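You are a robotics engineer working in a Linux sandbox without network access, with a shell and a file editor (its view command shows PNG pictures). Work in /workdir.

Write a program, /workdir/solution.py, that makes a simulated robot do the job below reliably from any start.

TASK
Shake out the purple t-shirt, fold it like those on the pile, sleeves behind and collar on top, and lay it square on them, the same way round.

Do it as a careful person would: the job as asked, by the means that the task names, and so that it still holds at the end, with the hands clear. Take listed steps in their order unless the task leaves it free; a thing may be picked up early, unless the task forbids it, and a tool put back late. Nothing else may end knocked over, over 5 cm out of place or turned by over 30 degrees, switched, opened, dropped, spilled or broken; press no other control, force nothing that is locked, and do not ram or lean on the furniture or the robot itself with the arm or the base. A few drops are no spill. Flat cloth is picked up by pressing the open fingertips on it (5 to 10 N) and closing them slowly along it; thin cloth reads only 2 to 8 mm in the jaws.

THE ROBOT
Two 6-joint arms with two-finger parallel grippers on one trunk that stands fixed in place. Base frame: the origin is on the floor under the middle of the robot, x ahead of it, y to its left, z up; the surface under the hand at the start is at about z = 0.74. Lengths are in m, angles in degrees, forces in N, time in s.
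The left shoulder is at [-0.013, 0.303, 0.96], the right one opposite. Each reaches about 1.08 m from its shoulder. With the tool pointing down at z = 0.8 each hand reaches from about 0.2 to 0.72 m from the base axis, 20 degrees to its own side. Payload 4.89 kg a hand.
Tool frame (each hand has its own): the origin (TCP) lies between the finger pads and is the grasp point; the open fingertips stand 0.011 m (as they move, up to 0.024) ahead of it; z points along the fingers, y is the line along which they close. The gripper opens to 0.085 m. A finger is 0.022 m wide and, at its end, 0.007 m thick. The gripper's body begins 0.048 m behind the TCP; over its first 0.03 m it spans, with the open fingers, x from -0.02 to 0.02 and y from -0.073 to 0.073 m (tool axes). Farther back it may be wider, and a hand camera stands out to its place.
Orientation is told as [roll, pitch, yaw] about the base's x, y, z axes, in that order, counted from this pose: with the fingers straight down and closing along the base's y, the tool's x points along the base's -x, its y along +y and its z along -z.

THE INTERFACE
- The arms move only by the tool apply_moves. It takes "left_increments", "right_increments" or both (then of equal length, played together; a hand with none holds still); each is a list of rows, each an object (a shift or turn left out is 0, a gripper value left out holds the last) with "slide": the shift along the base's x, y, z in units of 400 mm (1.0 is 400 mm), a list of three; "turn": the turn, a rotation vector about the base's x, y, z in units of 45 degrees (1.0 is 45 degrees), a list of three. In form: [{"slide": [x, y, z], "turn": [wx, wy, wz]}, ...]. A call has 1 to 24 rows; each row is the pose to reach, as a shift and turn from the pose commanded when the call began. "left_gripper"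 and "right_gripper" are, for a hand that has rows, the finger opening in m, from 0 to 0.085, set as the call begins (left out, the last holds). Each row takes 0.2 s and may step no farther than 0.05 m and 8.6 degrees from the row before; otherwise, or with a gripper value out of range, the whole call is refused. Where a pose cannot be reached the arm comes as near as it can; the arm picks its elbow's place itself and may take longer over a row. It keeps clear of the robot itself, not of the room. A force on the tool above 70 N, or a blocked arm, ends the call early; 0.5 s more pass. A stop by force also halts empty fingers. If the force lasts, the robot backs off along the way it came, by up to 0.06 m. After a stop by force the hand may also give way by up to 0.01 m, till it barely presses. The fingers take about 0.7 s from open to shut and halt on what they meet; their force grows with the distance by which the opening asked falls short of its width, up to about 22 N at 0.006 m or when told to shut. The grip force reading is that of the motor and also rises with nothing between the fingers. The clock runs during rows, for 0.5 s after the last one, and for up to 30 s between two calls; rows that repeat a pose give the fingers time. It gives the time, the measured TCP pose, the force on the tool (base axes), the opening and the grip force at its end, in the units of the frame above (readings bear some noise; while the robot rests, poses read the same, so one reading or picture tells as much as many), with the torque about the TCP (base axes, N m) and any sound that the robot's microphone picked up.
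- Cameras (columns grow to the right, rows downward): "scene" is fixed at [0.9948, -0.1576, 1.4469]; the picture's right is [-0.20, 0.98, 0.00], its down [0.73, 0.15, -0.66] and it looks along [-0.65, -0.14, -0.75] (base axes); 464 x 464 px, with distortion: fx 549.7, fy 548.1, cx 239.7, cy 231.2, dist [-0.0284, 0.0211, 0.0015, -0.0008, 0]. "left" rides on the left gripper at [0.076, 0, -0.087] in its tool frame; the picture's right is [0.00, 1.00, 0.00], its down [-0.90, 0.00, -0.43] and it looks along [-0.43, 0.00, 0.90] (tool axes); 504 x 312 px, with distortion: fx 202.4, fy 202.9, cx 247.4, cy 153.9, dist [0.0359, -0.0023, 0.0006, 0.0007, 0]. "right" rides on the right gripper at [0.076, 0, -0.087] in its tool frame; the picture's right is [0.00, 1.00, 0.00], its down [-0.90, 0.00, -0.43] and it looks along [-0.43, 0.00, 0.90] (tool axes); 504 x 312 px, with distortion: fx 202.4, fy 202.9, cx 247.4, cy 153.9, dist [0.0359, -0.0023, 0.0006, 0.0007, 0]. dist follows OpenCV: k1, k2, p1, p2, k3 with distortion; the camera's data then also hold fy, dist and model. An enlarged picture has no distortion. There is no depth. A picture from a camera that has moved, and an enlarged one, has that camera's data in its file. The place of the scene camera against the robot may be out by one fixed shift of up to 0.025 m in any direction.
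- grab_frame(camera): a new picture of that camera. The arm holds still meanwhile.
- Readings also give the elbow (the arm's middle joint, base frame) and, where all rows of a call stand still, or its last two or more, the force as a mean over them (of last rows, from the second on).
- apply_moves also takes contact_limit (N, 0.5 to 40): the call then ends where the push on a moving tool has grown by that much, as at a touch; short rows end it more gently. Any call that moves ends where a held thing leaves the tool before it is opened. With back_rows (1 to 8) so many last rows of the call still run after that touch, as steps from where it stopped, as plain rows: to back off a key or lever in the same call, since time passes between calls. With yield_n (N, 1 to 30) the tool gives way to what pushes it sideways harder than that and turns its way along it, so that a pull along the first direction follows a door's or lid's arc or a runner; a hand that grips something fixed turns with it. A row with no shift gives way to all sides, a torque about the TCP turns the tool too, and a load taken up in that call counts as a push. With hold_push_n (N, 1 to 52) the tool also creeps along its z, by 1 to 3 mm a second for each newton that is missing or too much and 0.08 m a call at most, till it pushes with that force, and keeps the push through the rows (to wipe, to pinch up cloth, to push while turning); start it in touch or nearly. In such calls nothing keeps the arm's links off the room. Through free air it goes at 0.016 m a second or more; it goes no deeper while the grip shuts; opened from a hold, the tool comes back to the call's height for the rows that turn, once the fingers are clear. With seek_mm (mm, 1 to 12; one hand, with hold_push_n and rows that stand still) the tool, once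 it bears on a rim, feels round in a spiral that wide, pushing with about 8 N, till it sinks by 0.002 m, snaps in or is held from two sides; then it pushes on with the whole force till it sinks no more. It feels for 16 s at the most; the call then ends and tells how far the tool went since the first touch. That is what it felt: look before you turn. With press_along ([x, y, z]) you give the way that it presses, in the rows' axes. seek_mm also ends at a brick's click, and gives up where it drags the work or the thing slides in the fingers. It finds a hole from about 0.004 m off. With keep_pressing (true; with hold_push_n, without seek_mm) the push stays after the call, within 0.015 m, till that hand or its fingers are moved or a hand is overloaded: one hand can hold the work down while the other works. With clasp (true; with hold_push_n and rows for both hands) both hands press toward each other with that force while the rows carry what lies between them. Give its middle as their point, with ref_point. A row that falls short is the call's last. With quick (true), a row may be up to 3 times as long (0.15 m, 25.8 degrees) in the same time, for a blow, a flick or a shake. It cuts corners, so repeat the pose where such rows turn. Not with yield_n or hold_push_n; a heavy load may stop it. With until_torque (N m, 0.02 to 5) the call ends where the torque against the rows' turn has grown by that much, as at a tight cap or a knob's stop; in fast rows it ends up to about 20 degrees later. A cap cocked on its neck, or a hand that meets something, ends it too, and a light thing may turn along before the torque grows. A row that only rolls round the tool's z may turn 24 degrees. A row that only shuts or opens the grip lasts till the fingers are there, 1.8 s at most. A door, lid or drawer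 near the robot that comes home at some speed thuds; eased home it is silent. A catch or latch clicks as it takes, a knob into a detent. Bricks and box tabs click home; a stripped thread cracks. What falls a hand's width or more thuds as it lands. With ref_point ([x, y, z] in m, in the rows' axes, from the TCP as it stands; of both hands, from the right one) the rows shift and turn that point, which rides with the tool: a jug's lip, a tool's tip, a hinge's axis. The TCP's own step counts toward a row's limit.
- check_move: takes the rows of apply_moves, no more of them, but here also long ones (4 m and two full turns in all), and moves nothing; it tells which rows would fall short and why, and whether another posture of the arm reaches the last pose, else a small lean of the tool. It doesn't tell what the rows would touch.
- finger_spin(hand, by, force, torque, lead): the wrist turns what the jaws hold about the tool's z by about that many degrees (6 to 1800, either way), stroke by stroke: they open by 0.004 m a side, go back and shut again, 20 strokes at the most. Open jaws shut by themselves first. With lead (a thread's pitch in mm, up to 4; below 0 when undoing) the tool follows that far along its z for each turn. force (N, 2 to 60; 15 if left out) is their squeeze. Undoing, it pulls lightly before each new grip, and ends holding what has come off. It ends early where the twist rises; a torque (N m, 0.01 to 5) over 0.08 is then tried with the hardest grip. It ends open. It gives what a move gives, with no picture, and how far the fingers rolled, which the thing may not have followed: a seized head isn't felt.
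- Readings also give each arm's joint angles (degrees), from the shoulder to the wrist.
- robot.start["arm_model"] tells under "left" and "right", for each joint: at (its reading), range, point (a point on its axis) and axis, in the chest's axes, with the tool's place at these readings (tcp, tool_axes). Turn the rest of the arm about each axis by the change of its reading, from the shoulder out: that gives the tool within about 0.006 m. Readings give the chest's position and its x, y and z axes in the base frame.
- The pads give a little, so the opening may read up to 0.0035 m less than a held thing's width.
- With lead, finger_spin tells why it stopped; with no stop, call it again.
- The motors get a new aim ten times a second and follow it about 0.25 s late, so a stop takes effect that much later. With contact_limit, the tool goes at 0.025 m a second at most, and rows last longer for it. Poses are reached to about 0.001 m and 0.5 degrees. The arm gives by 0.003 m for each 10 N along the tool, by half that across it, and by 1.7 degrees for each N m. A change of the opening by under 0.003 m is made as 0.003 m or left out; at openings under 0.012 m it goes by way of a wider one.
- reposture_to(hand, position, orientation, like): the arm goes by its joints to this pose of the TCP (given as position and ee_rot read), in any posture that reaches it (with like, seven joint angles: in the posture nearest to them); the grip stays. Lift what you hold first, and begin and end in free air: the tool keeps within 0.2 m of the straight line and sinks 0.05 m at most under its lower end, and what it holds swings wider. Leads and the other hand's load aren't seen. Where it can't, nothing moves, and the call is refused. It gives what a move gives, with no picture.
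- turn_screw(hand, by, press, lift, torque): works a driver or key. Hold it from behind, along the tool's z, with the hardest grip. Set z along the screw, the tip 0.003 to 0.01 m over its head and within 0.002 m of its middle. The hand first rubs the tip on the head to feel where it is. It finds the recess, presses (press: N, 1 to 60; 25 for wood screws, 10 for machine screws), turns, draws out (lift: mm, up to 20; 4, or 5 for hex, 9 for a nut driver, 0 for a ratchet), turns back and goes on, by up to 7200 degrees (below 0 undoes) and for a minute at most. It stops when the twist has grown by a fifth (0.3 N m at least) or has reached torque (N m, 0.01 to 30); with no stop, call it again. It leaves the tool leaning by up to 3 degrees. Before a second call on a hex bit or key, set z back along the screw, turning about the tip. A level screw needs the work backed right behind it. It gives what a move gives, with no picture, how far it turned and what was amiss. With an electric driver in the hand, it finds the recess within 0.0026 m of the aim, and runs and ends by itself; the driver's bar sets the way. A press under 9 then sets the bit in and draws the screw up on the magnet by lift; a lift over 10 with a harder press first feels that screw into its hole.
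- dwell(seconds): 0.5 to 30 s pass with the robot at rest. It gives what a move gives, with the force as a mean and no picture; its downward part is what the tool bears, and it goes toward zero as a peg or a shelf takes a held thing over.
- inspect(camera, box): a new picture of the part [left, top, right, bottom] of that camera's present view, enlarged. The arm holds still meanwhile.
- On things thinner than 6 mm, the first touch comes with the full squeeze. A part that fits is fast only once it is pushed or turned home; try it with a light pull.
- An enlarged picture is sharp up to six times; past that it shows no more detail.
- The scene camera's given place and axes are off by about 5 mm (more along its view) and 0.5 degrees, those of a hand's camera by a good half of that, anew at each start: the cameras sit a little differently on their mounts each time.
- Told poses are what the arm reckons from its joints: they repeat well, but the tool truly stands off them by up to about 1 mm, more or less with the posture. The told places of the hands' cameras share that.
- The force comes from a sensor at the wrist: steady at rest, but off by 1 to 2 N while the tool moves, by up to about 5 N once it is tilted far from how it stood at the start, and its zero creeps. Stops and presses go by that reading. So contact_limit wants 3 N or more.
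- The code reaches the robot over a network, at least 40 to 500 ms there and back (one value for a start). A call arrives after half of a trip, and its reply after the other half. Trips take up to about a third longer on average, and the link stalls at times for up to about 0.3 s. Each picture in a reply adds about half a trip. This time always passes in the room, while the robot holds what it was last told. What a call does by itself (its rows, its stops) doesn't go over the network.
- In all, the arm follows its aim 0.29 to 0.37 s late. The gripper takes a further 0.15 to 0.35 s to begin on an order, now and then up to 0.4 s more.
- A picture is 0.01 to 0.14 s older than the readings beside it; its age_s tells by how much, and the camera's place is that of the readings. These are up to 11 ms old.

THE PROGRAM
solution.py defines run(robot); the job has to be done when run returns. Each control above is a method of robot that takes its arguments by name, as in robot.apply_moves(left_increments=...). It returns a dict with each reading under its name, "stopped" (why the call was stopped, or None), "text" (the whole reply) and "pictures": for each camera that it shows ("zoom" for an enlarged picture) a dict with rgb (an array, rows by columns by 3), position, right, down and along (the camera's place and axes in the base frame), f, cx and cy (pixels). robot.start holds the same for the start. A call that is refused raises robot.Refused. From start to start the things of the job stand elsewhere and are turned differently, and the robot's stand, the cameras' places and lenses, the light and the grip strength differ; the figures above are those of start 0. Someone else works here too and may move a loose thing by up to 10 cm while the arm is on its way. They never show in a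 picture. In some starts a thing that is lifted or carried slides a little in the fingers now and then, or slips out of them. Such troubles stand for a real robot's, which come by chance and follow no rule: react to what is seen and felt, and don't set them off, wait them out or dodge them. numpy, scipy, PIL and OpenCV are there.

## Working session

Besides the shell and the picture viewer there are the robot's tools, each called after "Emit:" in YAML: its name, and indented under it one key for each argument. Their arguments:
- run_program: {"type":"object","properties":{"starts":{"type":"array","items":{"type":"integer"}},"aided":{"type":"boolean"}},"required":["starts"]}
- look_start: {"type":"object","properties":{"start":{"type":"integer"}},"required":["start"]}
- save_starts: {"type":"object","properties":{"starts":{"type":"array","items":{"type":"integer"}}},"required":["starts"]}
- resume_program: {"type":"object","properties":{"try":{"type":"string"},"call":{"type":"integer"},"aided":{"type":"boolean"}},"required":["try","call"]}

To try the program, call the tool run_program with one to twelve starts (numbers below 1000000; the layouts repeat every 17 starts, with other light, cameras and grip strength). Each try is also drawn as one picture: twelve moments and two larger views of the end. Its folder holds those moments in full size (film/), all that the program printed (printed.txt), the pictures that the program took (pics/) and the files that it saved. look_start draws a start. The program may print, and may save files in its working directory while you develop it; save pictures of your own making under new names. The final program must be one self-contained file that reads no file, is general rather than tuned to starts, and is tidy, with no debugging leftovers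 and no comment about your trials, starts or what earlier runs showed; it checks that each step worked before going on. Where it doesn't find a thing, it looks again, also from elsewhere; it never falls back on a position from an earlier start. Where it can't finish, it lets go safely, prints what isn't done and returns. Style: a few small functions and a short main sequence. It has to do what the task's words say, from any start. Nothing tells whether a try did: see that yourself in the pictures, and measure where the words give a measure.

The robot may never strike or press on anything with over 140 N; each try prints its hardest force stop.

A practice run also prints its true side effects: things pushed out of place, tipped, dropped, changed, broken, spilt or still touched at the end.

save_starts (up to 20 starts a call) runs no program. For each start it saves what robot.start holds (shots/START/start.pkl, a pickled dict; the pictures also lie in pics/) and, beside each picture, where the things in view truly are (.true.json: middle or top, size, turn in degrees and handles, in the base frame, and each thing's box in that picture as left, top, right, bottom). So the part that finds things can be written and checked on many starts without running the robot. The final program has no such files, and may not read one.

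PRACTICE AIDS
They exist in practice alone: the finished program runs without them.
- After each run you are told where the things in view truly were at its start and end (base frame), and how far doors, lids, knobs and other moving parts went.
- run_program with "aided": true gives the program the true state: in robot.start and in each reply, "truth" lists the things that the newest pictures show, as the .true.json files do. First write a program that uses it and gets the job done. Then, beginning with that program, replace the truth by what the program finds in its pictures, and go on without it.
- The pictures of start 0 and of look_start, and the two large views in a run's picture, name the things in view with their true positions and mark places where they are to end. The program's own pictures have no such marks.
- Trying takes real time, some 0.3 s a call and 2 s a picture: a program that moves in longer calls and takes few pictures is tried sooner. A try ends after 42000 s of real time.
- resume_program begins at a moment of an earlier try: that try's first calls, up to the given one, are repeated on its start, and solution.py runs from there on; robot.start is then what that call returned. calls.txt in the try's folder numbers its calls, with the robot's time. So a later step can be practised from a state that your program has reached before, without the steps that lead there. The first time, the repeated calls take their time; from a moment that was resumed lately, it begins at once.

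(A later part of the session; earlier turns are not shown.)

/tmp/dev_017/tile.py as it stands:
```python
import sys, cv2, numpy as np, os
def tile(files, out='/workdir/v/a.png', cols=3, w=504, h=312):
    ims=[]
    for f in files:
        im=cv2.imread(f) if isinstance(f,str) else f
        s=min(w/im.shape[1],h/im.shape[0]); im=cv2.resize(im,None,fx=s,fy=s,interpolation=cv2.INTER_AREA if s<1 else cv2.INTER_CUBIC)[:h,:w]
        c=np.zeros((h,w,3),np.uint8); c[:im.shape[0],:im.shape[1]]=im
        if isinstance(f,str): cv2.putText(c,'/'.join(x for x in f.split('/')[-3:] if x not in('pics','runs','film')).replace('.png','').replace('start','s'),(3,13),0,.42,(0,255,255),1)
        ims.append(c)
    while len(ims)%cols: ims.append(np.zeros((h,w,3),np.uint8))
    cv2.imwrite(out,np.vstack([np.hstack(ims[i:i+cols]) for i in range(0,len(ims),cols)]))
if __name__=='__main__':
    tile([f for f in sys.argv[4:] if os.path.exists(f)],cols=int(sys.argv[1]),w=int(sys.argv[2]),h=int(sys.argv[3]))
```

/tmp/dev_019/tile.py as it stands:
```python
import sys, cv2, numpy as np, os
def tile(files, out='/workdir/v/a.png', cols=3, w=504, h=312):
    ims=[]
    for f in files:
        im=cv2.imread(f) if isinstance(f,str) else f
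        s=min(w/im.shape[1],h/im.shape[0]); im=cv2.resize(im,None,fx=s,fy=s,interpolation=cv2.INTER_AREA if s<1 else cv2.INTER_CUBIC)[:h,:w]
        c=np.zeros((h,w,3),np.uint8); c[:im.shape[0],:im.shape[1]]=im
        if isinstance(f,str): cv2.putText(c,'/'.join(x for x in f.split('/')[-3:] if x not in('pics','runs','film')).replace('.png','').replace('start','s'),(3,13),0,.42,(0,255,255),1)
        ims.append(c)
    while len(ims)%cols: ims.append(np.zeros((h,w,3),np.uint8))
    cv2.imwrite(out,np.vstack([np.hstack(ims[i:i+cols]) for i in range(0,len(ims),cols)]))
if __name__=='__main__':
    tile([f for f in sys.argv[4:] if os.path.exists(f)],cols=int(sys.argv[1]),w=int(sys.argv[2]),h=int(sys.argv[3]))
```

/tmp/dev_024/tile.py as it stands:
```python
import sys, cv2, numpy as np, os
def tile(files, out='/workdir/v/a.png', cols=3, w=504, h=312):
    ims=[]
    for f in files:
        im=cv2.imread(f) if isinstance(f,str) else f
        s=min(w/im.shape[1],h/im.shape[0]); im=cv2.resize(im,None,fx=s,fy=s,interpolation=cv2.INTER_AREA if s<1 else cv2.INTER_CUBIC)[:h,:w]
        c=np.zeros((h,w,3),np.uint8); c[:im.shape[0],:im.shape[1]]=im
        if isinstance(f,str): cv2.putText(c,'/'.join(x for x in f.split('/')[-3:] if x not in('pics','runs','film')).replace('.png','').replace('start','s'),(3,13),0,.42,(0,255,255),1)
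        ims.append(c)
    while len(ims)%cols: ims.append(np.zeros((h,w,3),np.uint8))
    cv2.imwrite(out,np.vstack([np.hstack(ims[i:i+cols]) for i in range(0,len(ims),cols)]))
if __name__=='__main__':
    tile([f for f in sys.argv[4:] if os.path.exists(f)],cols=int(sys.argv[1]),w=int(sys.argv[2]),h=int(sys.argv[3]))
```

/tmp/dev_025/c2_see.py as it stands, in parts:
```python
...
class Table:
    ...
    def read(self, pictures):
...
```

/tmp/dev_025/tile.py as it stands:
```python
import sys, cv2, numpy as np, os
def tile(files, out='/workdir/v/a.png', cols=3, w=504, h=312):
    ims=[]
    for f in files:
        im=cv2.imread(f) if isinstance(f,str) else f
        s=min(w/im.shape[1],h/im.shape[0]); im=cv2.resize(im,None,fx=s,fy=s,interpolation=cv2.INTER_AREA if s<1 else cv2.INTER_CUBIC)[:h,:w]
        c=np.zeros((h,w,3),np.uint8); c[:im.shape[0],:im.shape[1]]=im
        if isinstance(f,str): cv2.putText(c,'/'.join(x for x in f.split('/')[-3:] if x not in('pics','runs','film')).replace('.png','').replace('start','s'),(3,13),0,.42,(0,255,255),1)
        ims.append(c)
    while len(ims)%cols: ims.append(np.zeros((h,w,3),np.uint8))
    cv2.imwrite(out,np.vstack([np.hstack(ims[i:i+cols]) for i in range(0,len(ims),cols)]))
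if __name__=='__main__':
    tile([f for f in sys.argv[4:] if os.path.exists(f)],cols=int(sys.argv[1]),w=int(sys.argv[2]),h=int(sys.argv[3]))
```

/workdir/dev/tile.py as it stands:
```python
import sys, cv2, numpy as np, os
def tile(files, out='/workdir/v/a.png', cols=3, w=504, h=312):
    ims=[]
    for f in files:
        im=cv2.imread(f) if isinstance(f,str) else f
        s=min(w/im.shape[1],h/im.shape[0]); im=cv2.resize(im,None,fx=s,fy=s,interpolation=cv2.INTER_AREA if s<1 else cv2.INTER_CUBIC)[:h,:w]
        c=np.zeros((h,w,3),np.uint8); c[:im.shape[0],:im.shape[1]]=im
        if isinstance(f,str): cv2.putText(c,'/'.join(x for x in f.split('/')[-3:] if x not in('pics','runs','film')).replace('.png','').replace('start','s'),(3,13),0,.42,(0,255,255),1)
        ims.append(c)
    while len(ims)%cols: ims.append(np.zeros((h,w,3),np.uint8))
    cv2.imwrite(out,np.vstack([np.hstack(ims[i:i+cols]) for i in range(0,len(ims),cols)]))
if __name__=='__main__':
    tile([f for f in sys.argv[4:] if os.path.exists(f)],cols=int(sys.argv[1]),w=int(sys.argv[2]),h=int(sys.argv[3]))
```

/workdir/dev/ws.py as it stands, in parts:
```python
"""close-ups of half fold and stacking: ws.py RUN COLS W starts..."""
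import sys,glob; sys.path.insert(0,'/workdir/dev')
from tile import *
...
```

View /workdir/v/a.png

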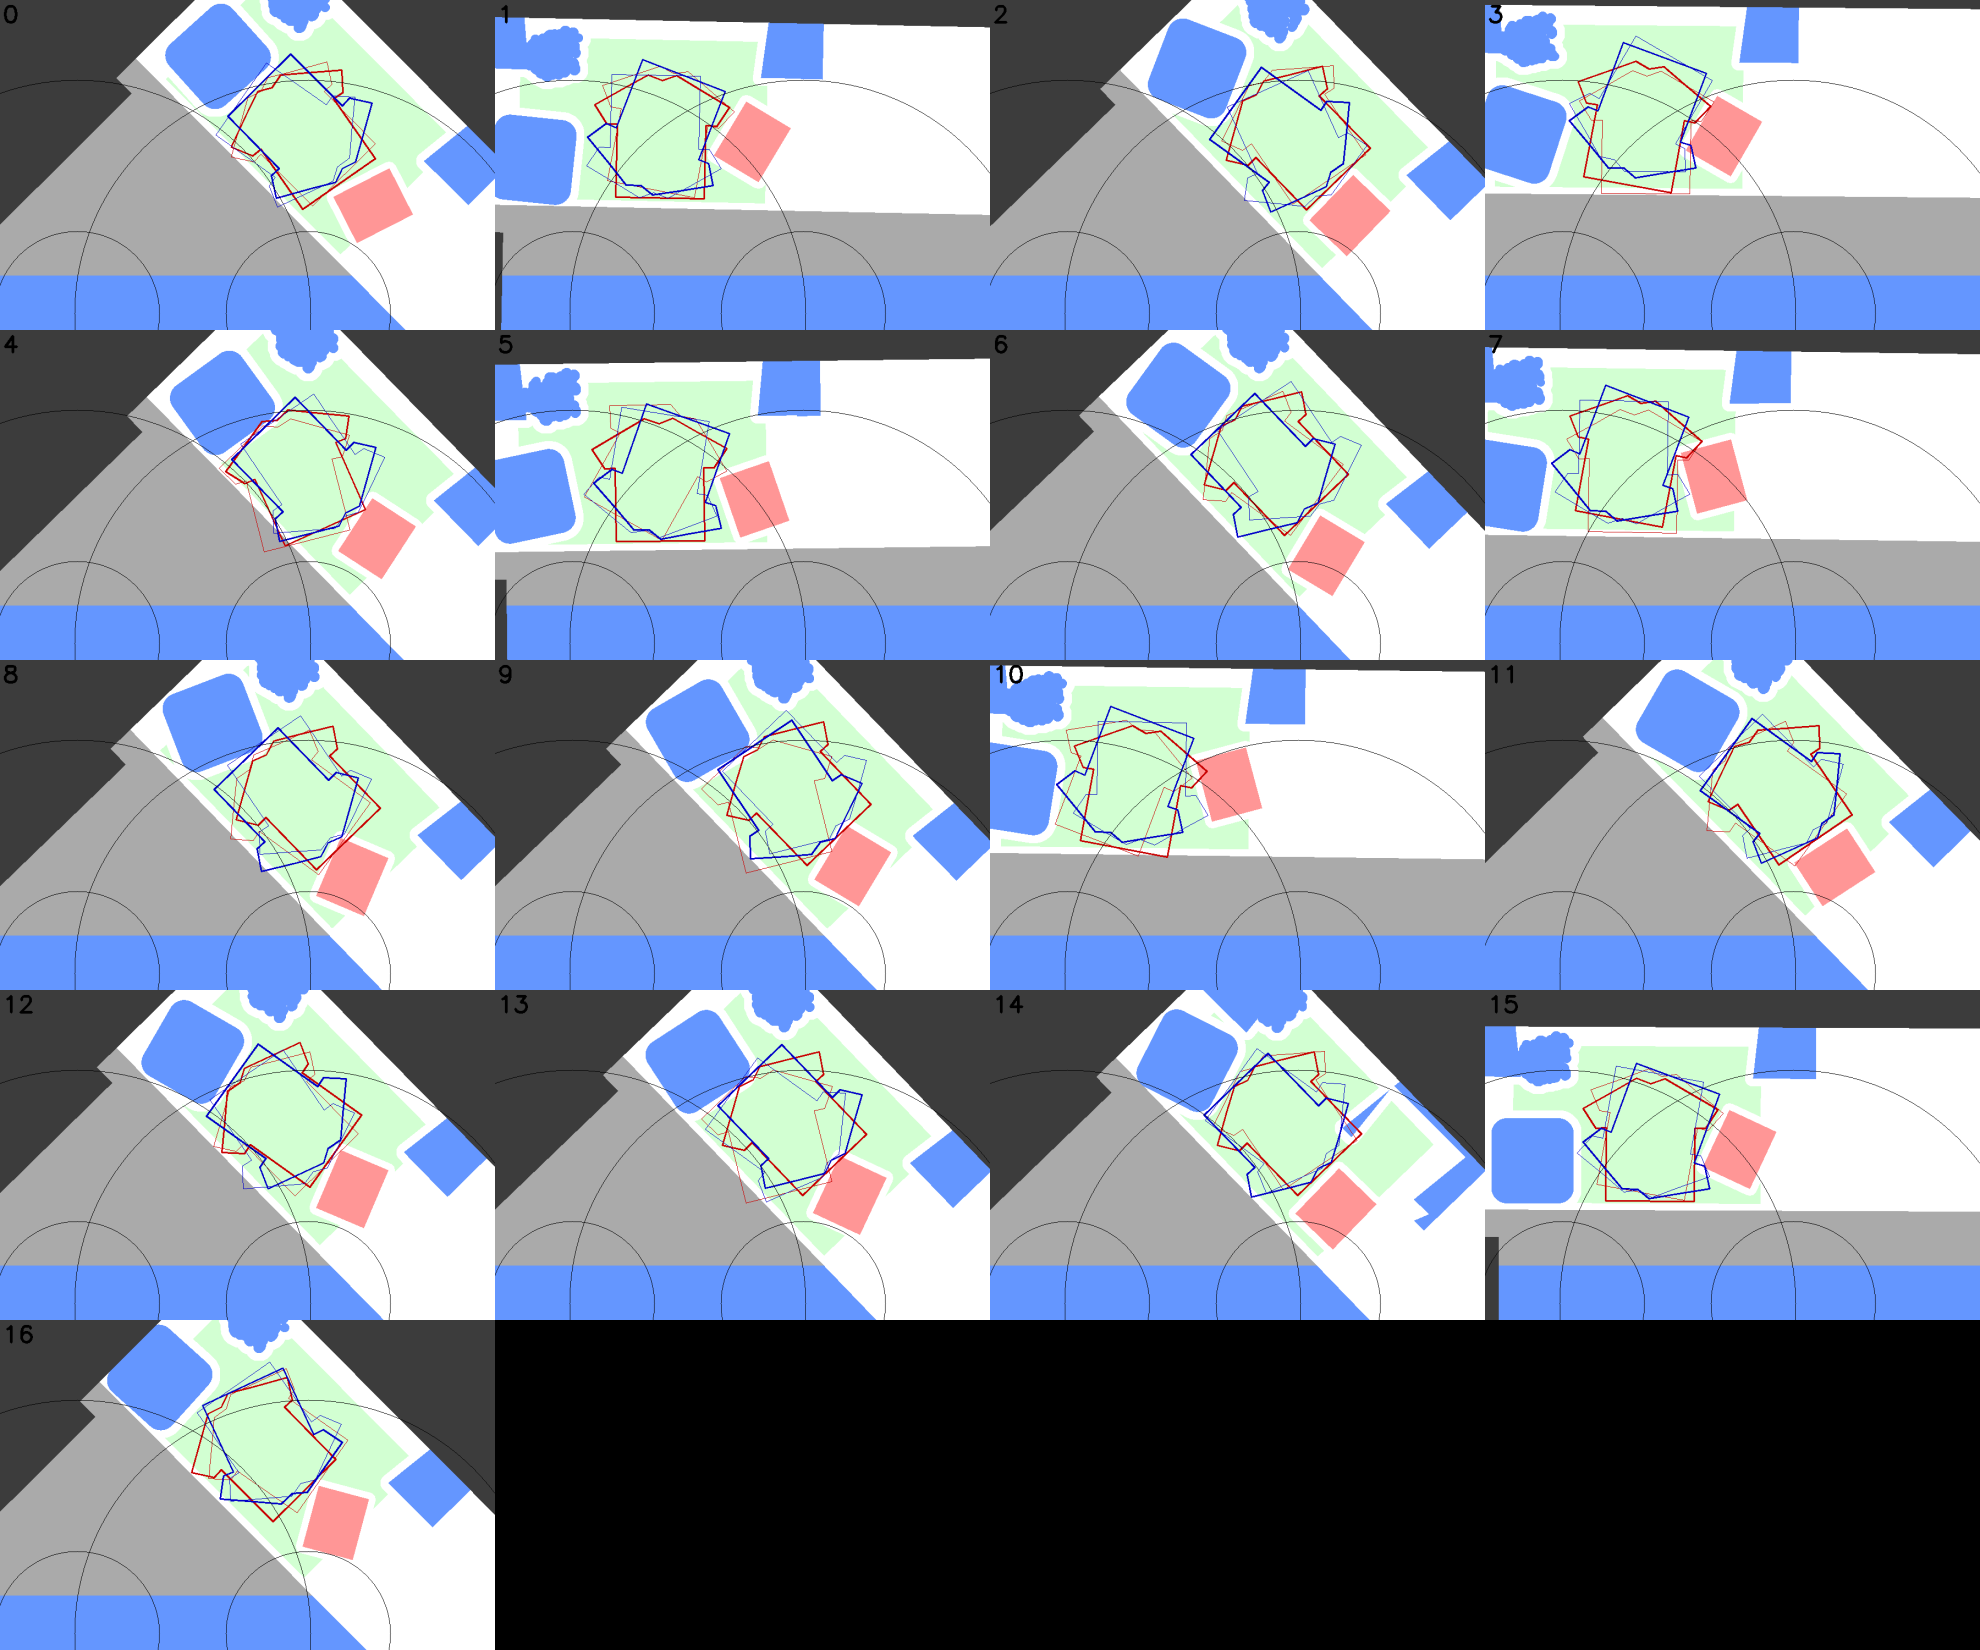

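```bash
cd /workdir; python3 - <<'E'
import re,glob
for d in sorted(glob.glob('runs/025_*')):
    out=[]
    for l in open(d+'/log.txt'):
        if 'see pink' in l or ('see purple' in l and l.count("'centre'")>1):
            c=re.findall(r"'centre': \[([-\d.]+), ([-\d.]+), ([-\d.]+)\]",l)
            out.append((l.split()[0],c[-1][:2] if c else None))
    print(d[-7:],out)
E
for s in 31 36 39 43 45 47 49 55 58 61 63 91; do echo -n "$s: "; sed "s/{'centre.*//" runs/025_start$s/log.txt | python3 -c "
import sys,re
o=[]
for l in sys.stdin:
    w=l.split()
    if len(w)>2 and w[2]=='call' and w[1]!='peek': o.append({'draw_out':'D','lay_by_tips':'T','lay_by_hem':'H','fold_sides':'|S','fold_in_half':'|F','plan_hang':'|P','plan_tug':'G'}[w[1]])
    if 'see purple' in l: o.append('^' if int(re.search(r'emblem (\d+)',l)[1])>20 else '.')
    if 'pinch False' in l: o.append('!')
    if ' plan ' in l and 'None' in l: o.append('0')
    m=re.search(r'plan .*\], (\d+)\)\]\)',l)
    if m and o[-1] in 'H0': o.append('(%s)'%m[1])
print(''.join(o))"; done
```

```text
start31 [('13.9', ('0.405', '-0.557')), ('317.2', ('0.405', '-0.557')), ('350.8', ('0.405', '-0.557'))]
start36 [('12.1', ('0.417', '-0.608')), ('438.5', ('0.417', '-0.608')), ('464.9', ('0.417', '-0.608')), ('500.0', ('0.422', '-0.611'))]
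start39 [('15.4', ('0.585', '-0.243')), ('246.8', ('0.585', '-0.243')), ('327.2', ('0.614', '-0.24')), ('347.8', ('0.614', '-0.241')), ('371.7', ('0.616', '-0.243')), ('393.3', ('0.616', '-0.243'))]
start43 [('13.3', ('0.452', '-0.6')), ('254.3', ('0.452', '-0.6')), ('281.7', ('0.452', '-0.6')), ('302.1', ('0.457', '-0.609')), ('323.2', ('0.46', '-0.611')), ('344.0', ('0.46', '-0.611')), ('365.2', ('0.459', '-0.613'))]
start45 [('13.6', ('0.447', '-0.571')), ('355.9', ('0.466', '-0.536')), ('384.6', ('0.466', '-0.536'))]
start47 [('12.4', ('0.454', '-0.589')), ('505.2', ('0.462', '-0.572'))]
start49 [('12.9', ('0.621', '-0.225')), ('295.4', ('0.621', '-0.225')), ('327.3', ('0.621', '-0.225')), ('355.2', ('0.638', '-0.233')), ('374.1', ('0.65', '-0.238')), ('392.9', ('0.664', '-0.242')), ('413.1', ('0.703', '-0.258'))]
start55 [('15.2', ('0.442', '-0.67')), ('319.3', ('0.442', '-0.67')), ('350.8', ('0.442', '-0.67'))]
start58 [('14.2', ('0.668', '-0.132'))]
start61 [('13.5', ('0.748', '-0.168')), ('207.2', ('0.748', '-0.168')), ('235.3', ('0.748', '-0.168')), ('263.8', ('0.742', '-0.145')), ('288.5', ('0.753', '-0.133')), ('311.7', ('0.753', '-0.133')), ('331.4', ('0.752', '-0.132'))]
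start63 [('14.3', ('0.477', '-0.58')), ('266.8', ('0.477', '-0.58')), ('297.6', ('0.477', '-0.58'))]
start91 [('12.6', ('0.38', '-0.522'))]
31: ..D.T.T.H(44)^H(204).|S.0..|F.|P^
36: ..D.T.T.H(44)^H(194).H0.T.H(44)^H(194).|S!...0..|F00.0.|P0|P^G^G
39: ..D^T^T.H(0).|S..|F.|P^G!^G!^G!^G!^
43: ..D.T.T.H(54).|S.0..|F0.|P0|P^G!^G!^G!^G!^
45: ..D.T.H(54)^H(214)!^H(204)!^T.H(214).|S.0..|F.|P0|P^
47: ..D.T.T.H(34)^H(204)!^H(204).T.H(34)^H(204)!^H(204)!^T.H(204).|S.0..|F.|P
49: ..D.T.T.D^T.H^H(159).|S..|F0.|P^|P^G^G^G!^
55: ..D^T.H(44)^H(214).H(214).|S.0..|F.|P0|P^
58: ..D.T.T.D.T.T.H(299)^H(159).H(159).T.H(299)^H(159).|S.0..|F
61: ..D.T.H(299).|S..|F.|P0|P^G0|P0|P^G^G!^G!^
63: ..D.T.H(195).H0.H0.|S!...0..|F00..|P^
91: ..D^T.H(55).H(55).H(55).T.H(175)^H0^H0^T.H(55).H(55).H(55).T.H(195)^H(65).H(55)
```

```bash
cd /workdir; cat > dev/t_face.py <<'E'
import re,glob,sys; sys.path.insert(0,'/workdir/dev')
from tile import *
ims=[]
for d in sorted(glob.glob('runs/025_*')+glob.glob('runs/019_*')):
    L=open(d+'/log.txt').read().split('\n'); last=None; prev=''; 
    for i,l in enumerate(L):
        m=re.search(r'see purple (\d+).*emblem (\d+)',l)
        if m: last=(int(m[1]),int(m[2]))
        w=l.split()
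        if len(w)>2 and w[2]=='call' and w[1]!='peek':
            if w[1]=='lay_by_hem' and prev=='lay_by_tips':
                nxt=[re.search(r'see purple (\d+).*emblem (\d+)',x) for x in L[i:] if 'see purple' in x]
                f=glob.glob(d+'/v%02d_*.png'%last[0])
                if nxt and f:
                    im=cv2.imread(f[0]); im=np.clip(im*(200/max(60,np.percentile(im,90))),0,255).astype(np.uint8)
                    cv2.putText(im,'%s e%d -> e%s'%(d.split('start')[1],last[1],nxt[0][2]),(3,28),0,1,(0,0,255),2); ims.append(im)
            prev=w[1]
tile(ims,cols=8,w=245,h=245)
E
python3 dev/t_face.py
```

```text
(no output)
```

View /workdir/v/a.png

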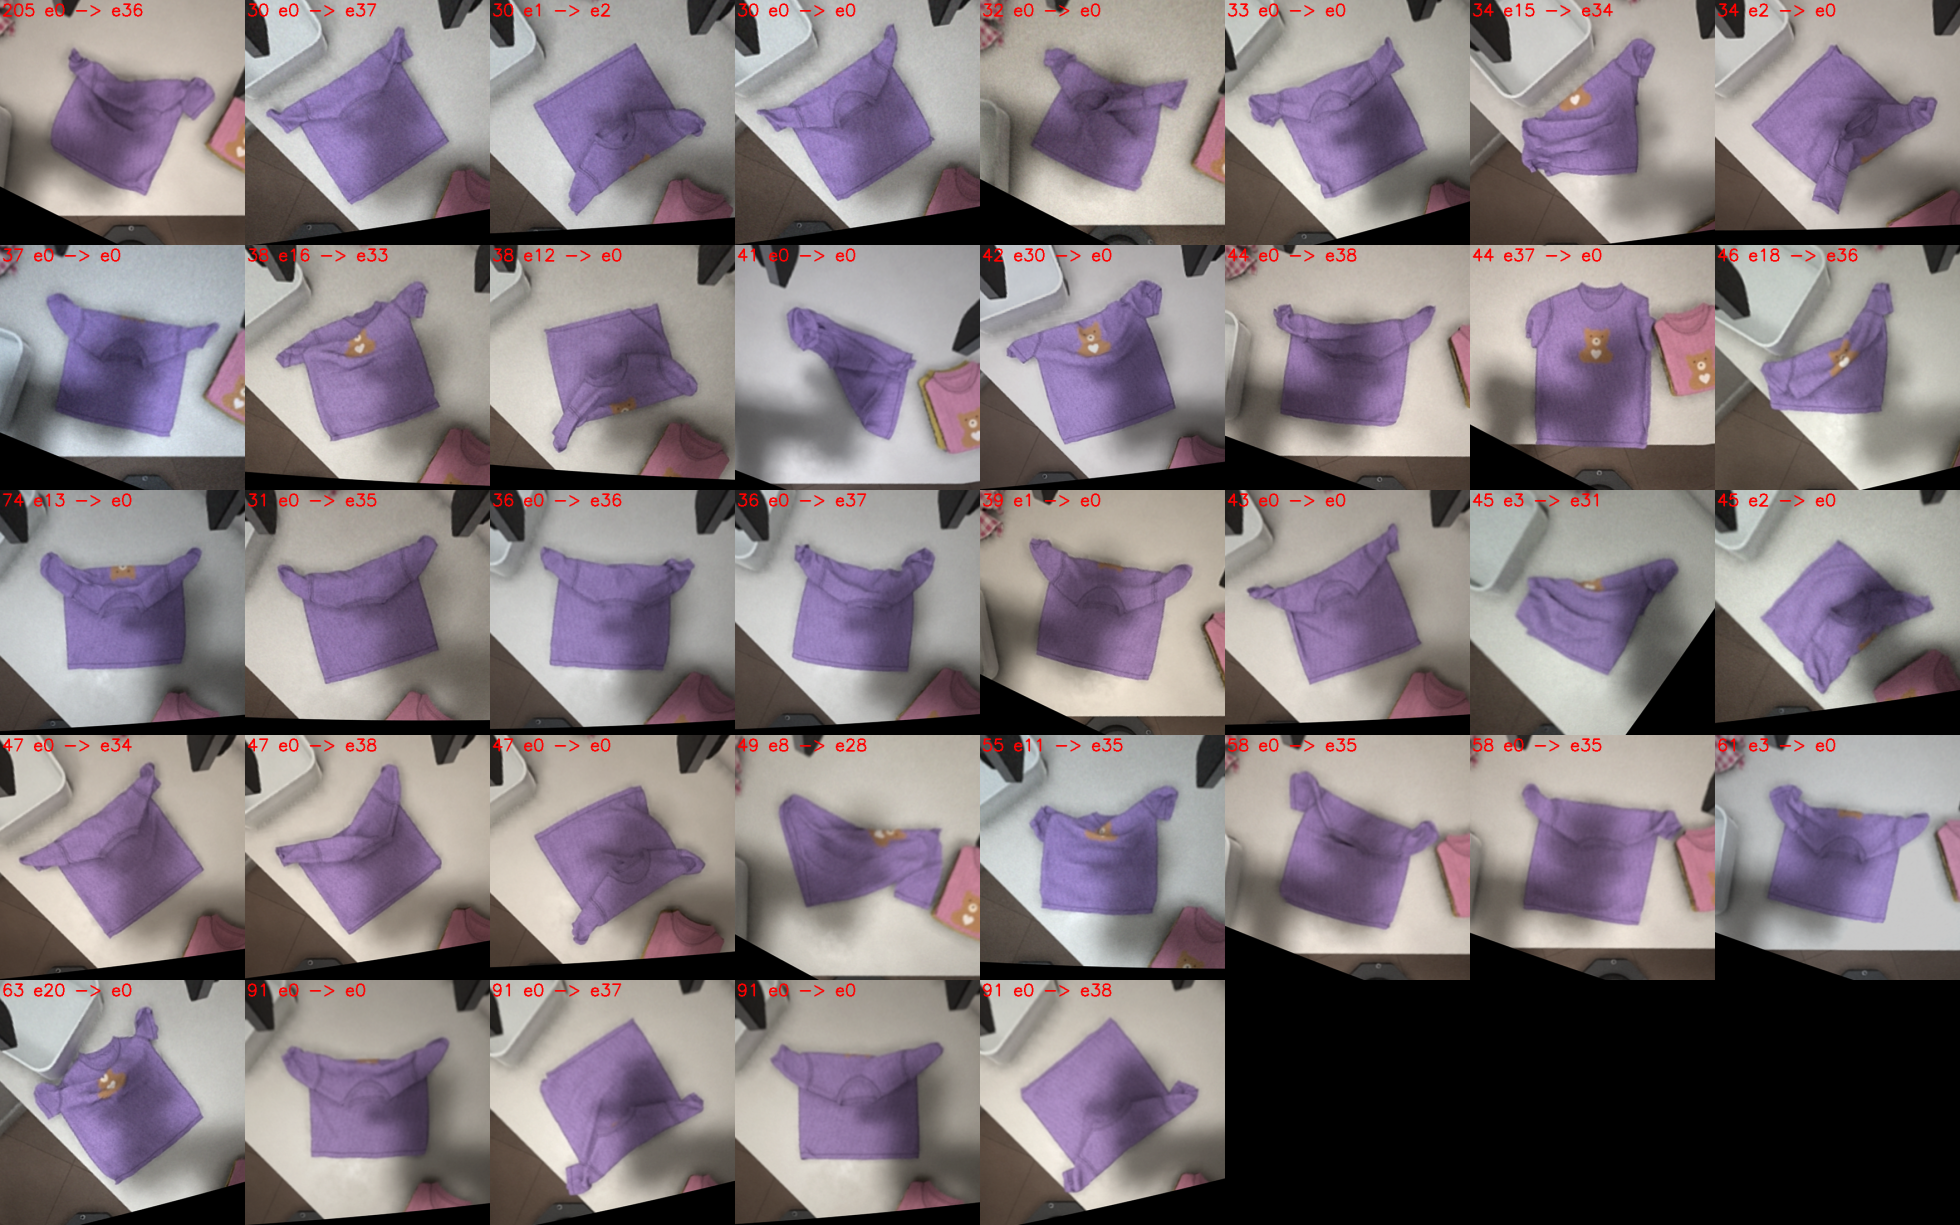

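```bash
cd /workdir; for d in runs/025_* runs/019_*; do echo -n "${d: -7} "; grep -m1 " strip " $d/log.txt | cut -c16-; echo; done | grep -v '^$'; python3 dev/seq.py 025 330 5 31 36 39 43 45 47 49 55 58 61 63
```

```text
start31 [0.903, -0.281] -153.3 [[-0.09, 0.089], [-0.093, 0.098], [-0.092, 0.1], [-0.094, 0.097], [-0.094, 0.093]]
start36 [0.905, -0.306] -164.5 [[-0.083, 0.077], [-0.091, 0.093], [-0.092, 0.092], [-0.09, 0.091], [-0.09, 0.09]]
start39 [0.429, 0.087] 1.4 [[-0.085, 0.081], [-0.083, 0.087], [-0.083, 0.087], [-0.082, 0.082], [-0.082, 0.08]]
start43 [0.551, -0.536] 53.5 [[-0.099, 0.098], [-0.101, 0.1], [-0.093, 0.095], [-0.089, 0.09], [-0.088, 0.089]]
start45 [0.893, -0.206] -143.6 [[-0.094, 0.091], [-0.096, 0.099], [-0.09, 0.099], [-0.089, 0.092], [-0.091, 0.087]]
start47 [0.88, -0.244] -150.9 [[-0.088, 0.091], [-0.097, 0.094], [-0.096, 0.096], [-0.094, 0.095], [-0.097, 0.093]]
start49 [0.883, -0.036] 152.3 [[-0.082, 0.078], [-0.089, 0.086], [-0.096, 0.094], [-0.098, 0.1], [-0.104, 0.103]]
start55 [0.903, -0.319] -144.9 [[-0.084, 0.082], [-0.094, 0.084], [-0.094, 0.084], [-0.088, 0.086], [-0.086, 0.088]]
start58 [0.948, 0.057] 153.5 [[-0.085, 0.074], [-0.087, 0.094], [-0.089, 0.096], [-0.093, 0.095], [-0.09, 0.089]]
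start61 [0.618, 0.394] -65.5 [[-0.085, 0.086], [-0.085, 0.084], [-0.082, 0.071], [-0.074, 0.07], [-0.07, 0.073]]
start63 [0.94, -0.26] -166.9 [[-0.089, 0.092], [-0.098, 0.098], [-0.097, 0.098], [-0.097, 0.096], [-0.101, 0.102]]
start91 
tart205 [0.905, -0.036] 145.3 [[-0.087, 0.076], [-0.08, 0.081], [-0.086, 0.085], [-0.087, 0.087], [-0.09, 0.087]]
start30 
start32 [0.445, 0.115] 0.9 [[-0.077, 0.081], [-0.081, 0.084], [-0.084, 0.088], [-0.084, 0.085], [-0.085, 0.085]]
start33 [0.528, -0.373] 34.3 [[-0.098, 0.083], [-0.091, 0.093], [-0.091, 0.094], [-0.091, 0.092], [-0.092, 0.091]]
start34 [0.896, -0.283] -142.1 [[-0.093, 0.095], [-0.095, 0.096], [-0.091, 0.095], [-0.09, 0.093], [-0.093, 0.089]]
start37 [0.489, 0.111] 1.4 [[-0.087, 0.087], [-0.085, 0.087], [-0.084, 0.087], [-0.08, 0.082], [-0.082, 0.08]]
start38 [0.86, -0.28] -140.4 [[-0.086, 0.085], [-0.085, 0.087], [-0.09, 0.088], [-0.09, 0.091], [-0.091, 0.091]]
start41 
start42 [0.884, -0.268] -141.1 [[-0.084, 0.092], [-0.1, 0.094], [-0.1, 0.094], [-0.091, 0.091], [-0.089, 0.089]]
start44 [0.933, 0.039] 145.5 [[-0.093, 0.096], [-0.096, 0.097], [-0.095, 0.094], [-0.093, 0.094], [-0.093, 0.092]]
start46 [0.899, -0.17] -132.8 [[-0.095, 0.093], [-0.097, 0.098], [-0.096, 0.103], [-0.096, 0.099], [-0.1, 0.097]]
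start74 
```

View /workdir/v/a.png

```text
read_image /workdir/v/a.png failed: ret.returncode=1, ret.stderr=b'convert: the picture is 1650x4180 pixels; each side may be at most 4096\n'
```

```bash
cd /workdir; python3 dev/seq.py 025 200 5 31 36 39 43 45 47 49 55 58 61 63; python3 -c "
import cv2; im=cv2.imread('/workdir/v/a.png'); print(im.shape)"
```

```text
(1380, 2000, 3)
```

View /workdir/v/a.png

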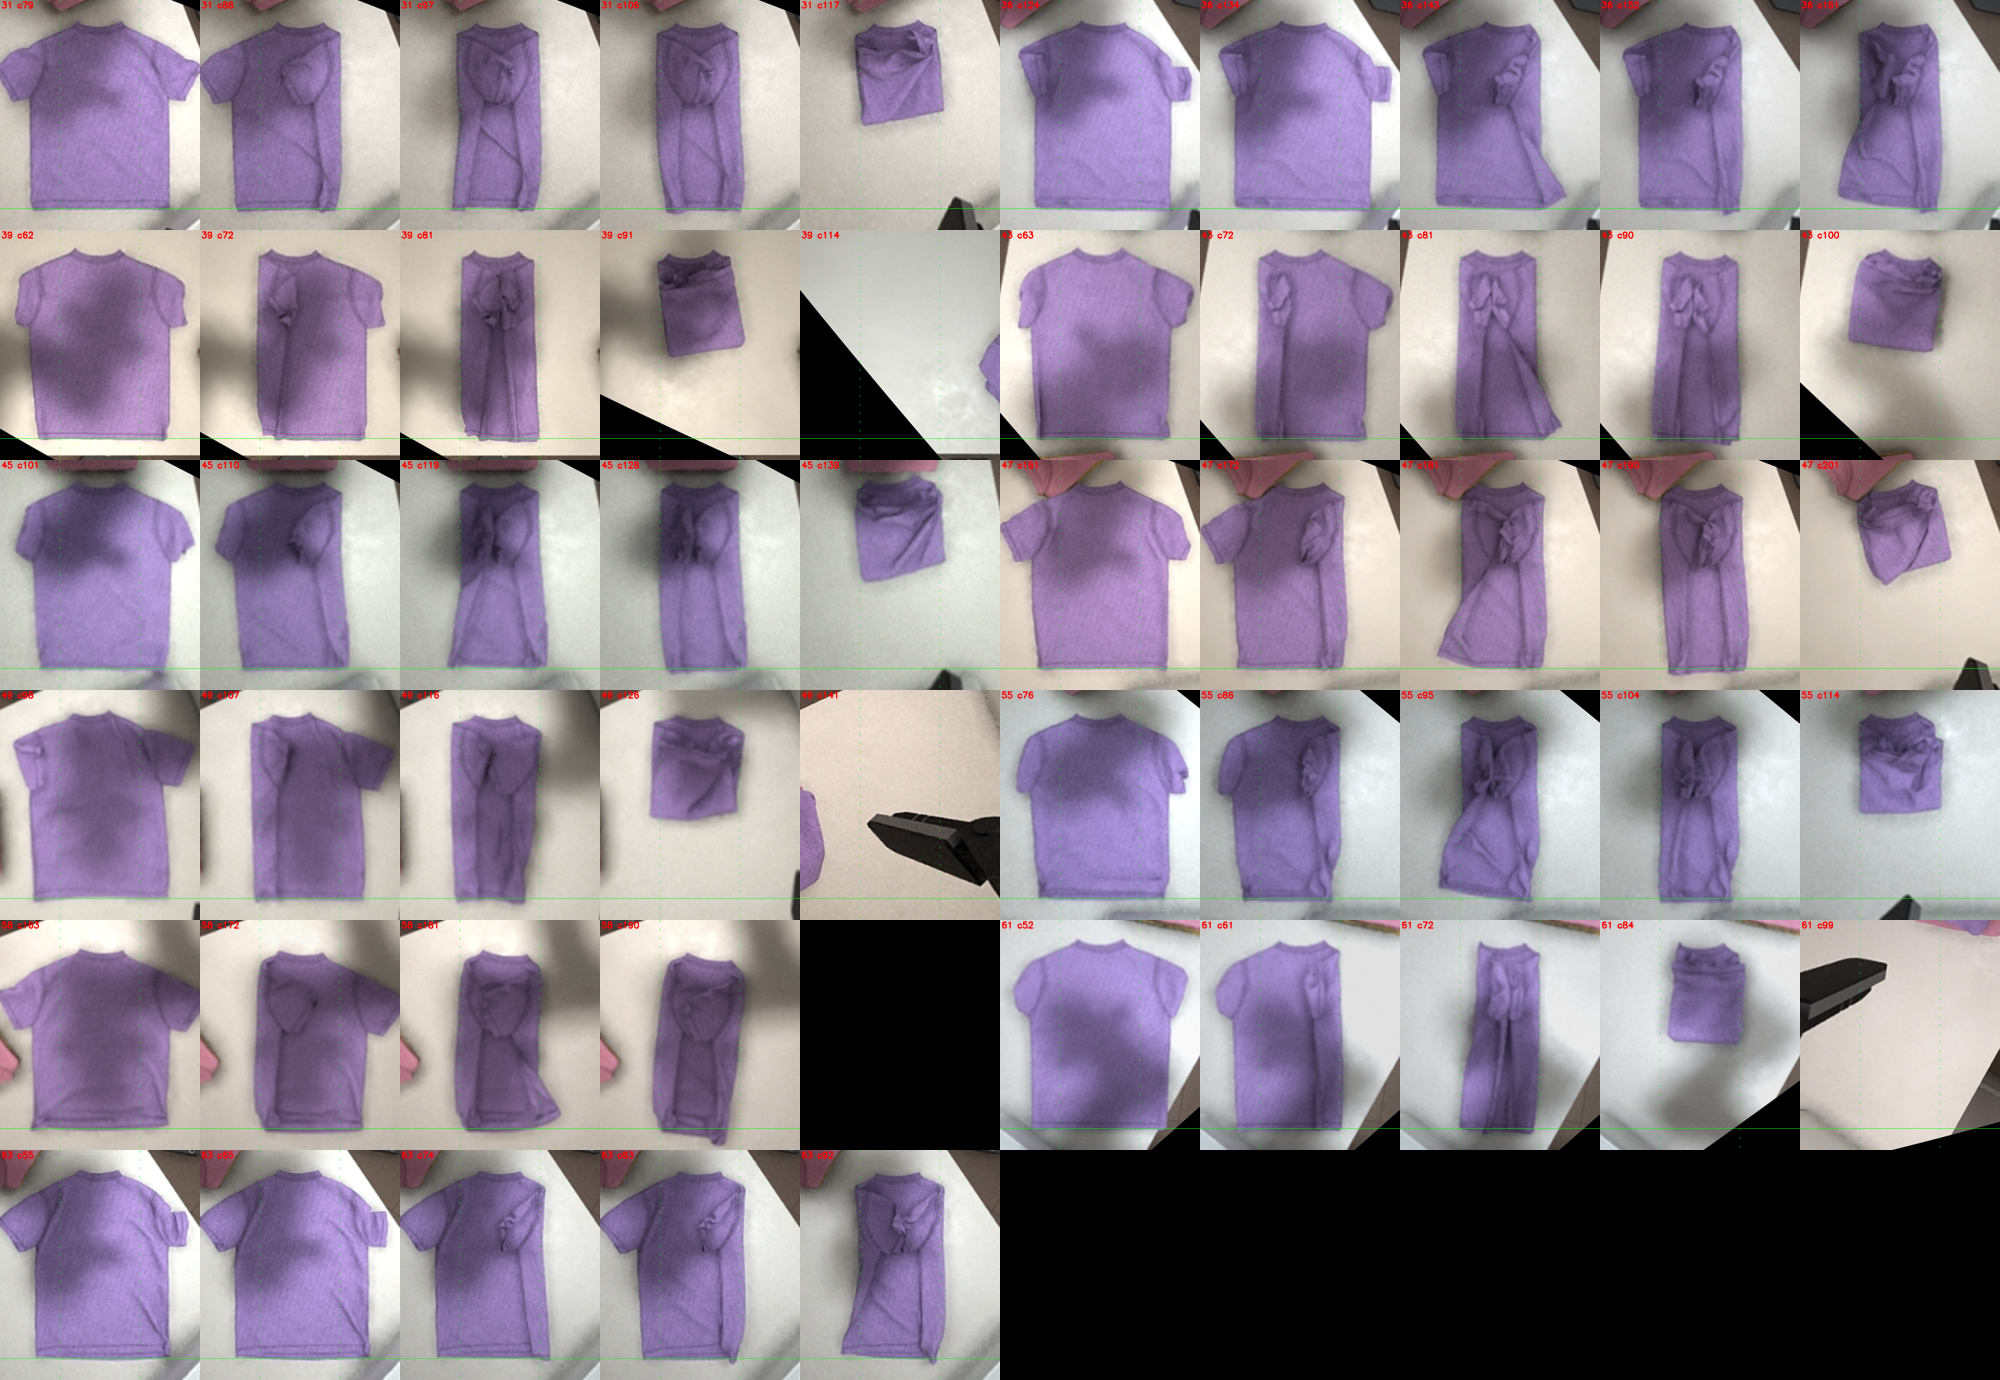

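```bash
cd /workdir; python3 - <<'E'
import re,glob,numpy as np
rows=[]
for d in sorted(glob.glob('runs/025_*')+glob.glob('runs/019_*')):
    L=open(d+'/log.txt').read().split('\n')
    if not any(' strip ' in l for l in L): continue
    i=[k for k,l in enumerate(L) if 'fold_sides' in l][0]; j=[k for k,l in enumerate(L) if ' strip ' in l][0]
    W=eval(L[j][L[j].index('[[') :]); w=[b-a for a,b in W]
    acts=[]; fl={}; cur=None
    for k in range(i,j):
        l=L[k]; m=re.search(r'flap (-?1) (\w+) \[(.*), (.*)\] (.*)',l)
        if m: fl[m[2]]=(int(m[1]),float(m[3]),float(m[4]))
        if ' plan ' in l:
            cur=dict(fl) if 'None' not in l else None; fl={}; cl=[]
        m=re.search(r'(\w+) closing (-?\d+) from',l)
        if m: cl.append(m[1][0]+m[2])
        if 'pinch True' in l and cur and 'sleeve' in cur: acts.append((cur['sleeve'],len(cur),cl,re.findall(r"', (0\.\d+), \[",l)))
    print(d[-3:].strip('t'),np.round(w,3),L[j].split()[4],[ (a[0],a[1],a[2][-1],a[3][-1]) for a in acts])
E
```

```text
205 [0.163 0.161 0.171 0.174 0.177] 145.3 [((1, 0.165, 0.294), 2, 'l59', '0.0042'), ((-1, 0.181, 0.293), 2, 'l-122', '0.0034')]
32 [0.158 0.165 0.172 0.169 0.17 ] 0.9 [((-1, 0.18, 0.308), 2, 'l90', '0.0032'), ((1, 0.177, 0.303), 2, 'l-89', '0.004')]
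33 [0.181 0.184 0.185 0.183 0.183] 34.3 [((1, 0.181, 0.305), 2, 'l-53', '0.0031'), ((-1, 0.193, 0.288), 1, 'r125', '0.0036')]
34 [0.188 0.191 0.186 0.183 0.182] -142.1 [((-1, 0.19, 0.295), 2, 'r-53', '0.004'), ((1, 0.179, 0.328), 1, 'r127', '0.0033')]
37 [0.174 0.172 0.171 0.162 0.162] 1.4 [((1, 0.176, 0.33), 2, 'l-90', '0.0036'), ((-1, 0.184, 0.293), 2, 'l130', '0.004')]
38 [0.171 0.172 0.178 0.181 0.182] -140.4 [((-1, 0.175, 0.304), 2, 'r-48', '0.0064'), ((1, 0.184, 0.304), 1, 'r132', '0.0045')]
42 [0.176 0.194 0.194 0.182 0.178] -141.1 [((-1, 0.192, 0.287), 2, 'r-51', '0.0041'), ((1, 0.171, 0.314), 1, 'r129', '0.0044')]
44 [0.189 0.193 0.189 0.187 0.185] 145.5 [((1, 0.19, 0.285), 2, 'l59', '0.0035'), ((-1, 0.186, 0.3), 1, 'l-122', '0.0041')]
46 [0.188 0.195 0.199 0.195 0.197] -132.8 [((-1, 0.181, 0.287), 2, 'r-45', '0.0036'), ((1, 0.175, 0.346), 1, 'r135', '0.0039')]
31 [0.179 0.191 0.192 0.191 0.187] -153.3 [((-1, 0.22, 0.319), 2, 'r-66', '0.0044'), ((1, 0.221, 0.317), 1, 'r116', '0.0033')]
36 [0.16  0.184 0.184 0.181 0.18 ] -164.5 [((-1, 0.193, 0.287), 1, 'r-78', '0.0041'), ((1, 0.168, 0.344), 1, 'r102', '0.0044')]
39 [0.166 0.17  0.17  0.164 0.162] 1.4 [((1, 0.177, 0.314), 2, 'l-90', '0.0032'), ((-1, 0.184, 0.308), 2, 'r90', '0.004')]
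43 [0.197 0.201 0.188 0.179 0.177] 53.5 [((1, 0.172, 0.309), 2, 'l-35', '0.0038'), ((-1, 0.199, 0.329), 1, 'r144', '0.0035')]
45 [0.185 0.195 0.189 0.181 0.178] -143.6 [((-1, 0.198, 0.3), 2, 'r-56', '0.0041'), ((1, 0.176, 0.289), 1, 'r125', '0.0041')]
47 [0.179 0.191 0.192 0.189 0.19 ] -150.9 [((-1, 0.192, 0.282), 2, 'r-64', '0.0032'), ((1, 0.213, 0.317), 1, 'r117', '0.0032')]
49 [0.16  0.175 0.19  0.198 0.207] 152.3 [((1, 0.18, 0.344), 2, 'l65', '0.0036'), ((-1, 0.206, 0.335), 2, 'l-116', '0.0032')]
55 [0.166 0.178 0.178 0.174 0.174] -144.9 [((-1, 0.187, 0.281), 2, 'r-53', '0.0044'), ((1, 0.174, 0.288), 1, 'r128', '0.0035')]
58 [0.159 0.181 0.185 0.188 0.179] 153.5 [((1, 0.222, 0.305), 2, 'l69', '0.0032'), ((-1, 0.226, 0.296), 1, 'l-113', '0.0036')]
61 [0.171 0.169 0.153 0.144 0.143] -65.5 [((-1, 0.185, 0.335), 2, 'r29', '0.0041'), ((1, 0.183, 0.31), 2, 'r-215', '0.0032')]
63 [0.181 0.196 0.195 0.193 0.203] -166.9 [((-1, 0.188, 0.299), 1, 'r-79', '0.0041'), ((1, 0.216, 0.319), 1, 'r103', '0.0027')]
```

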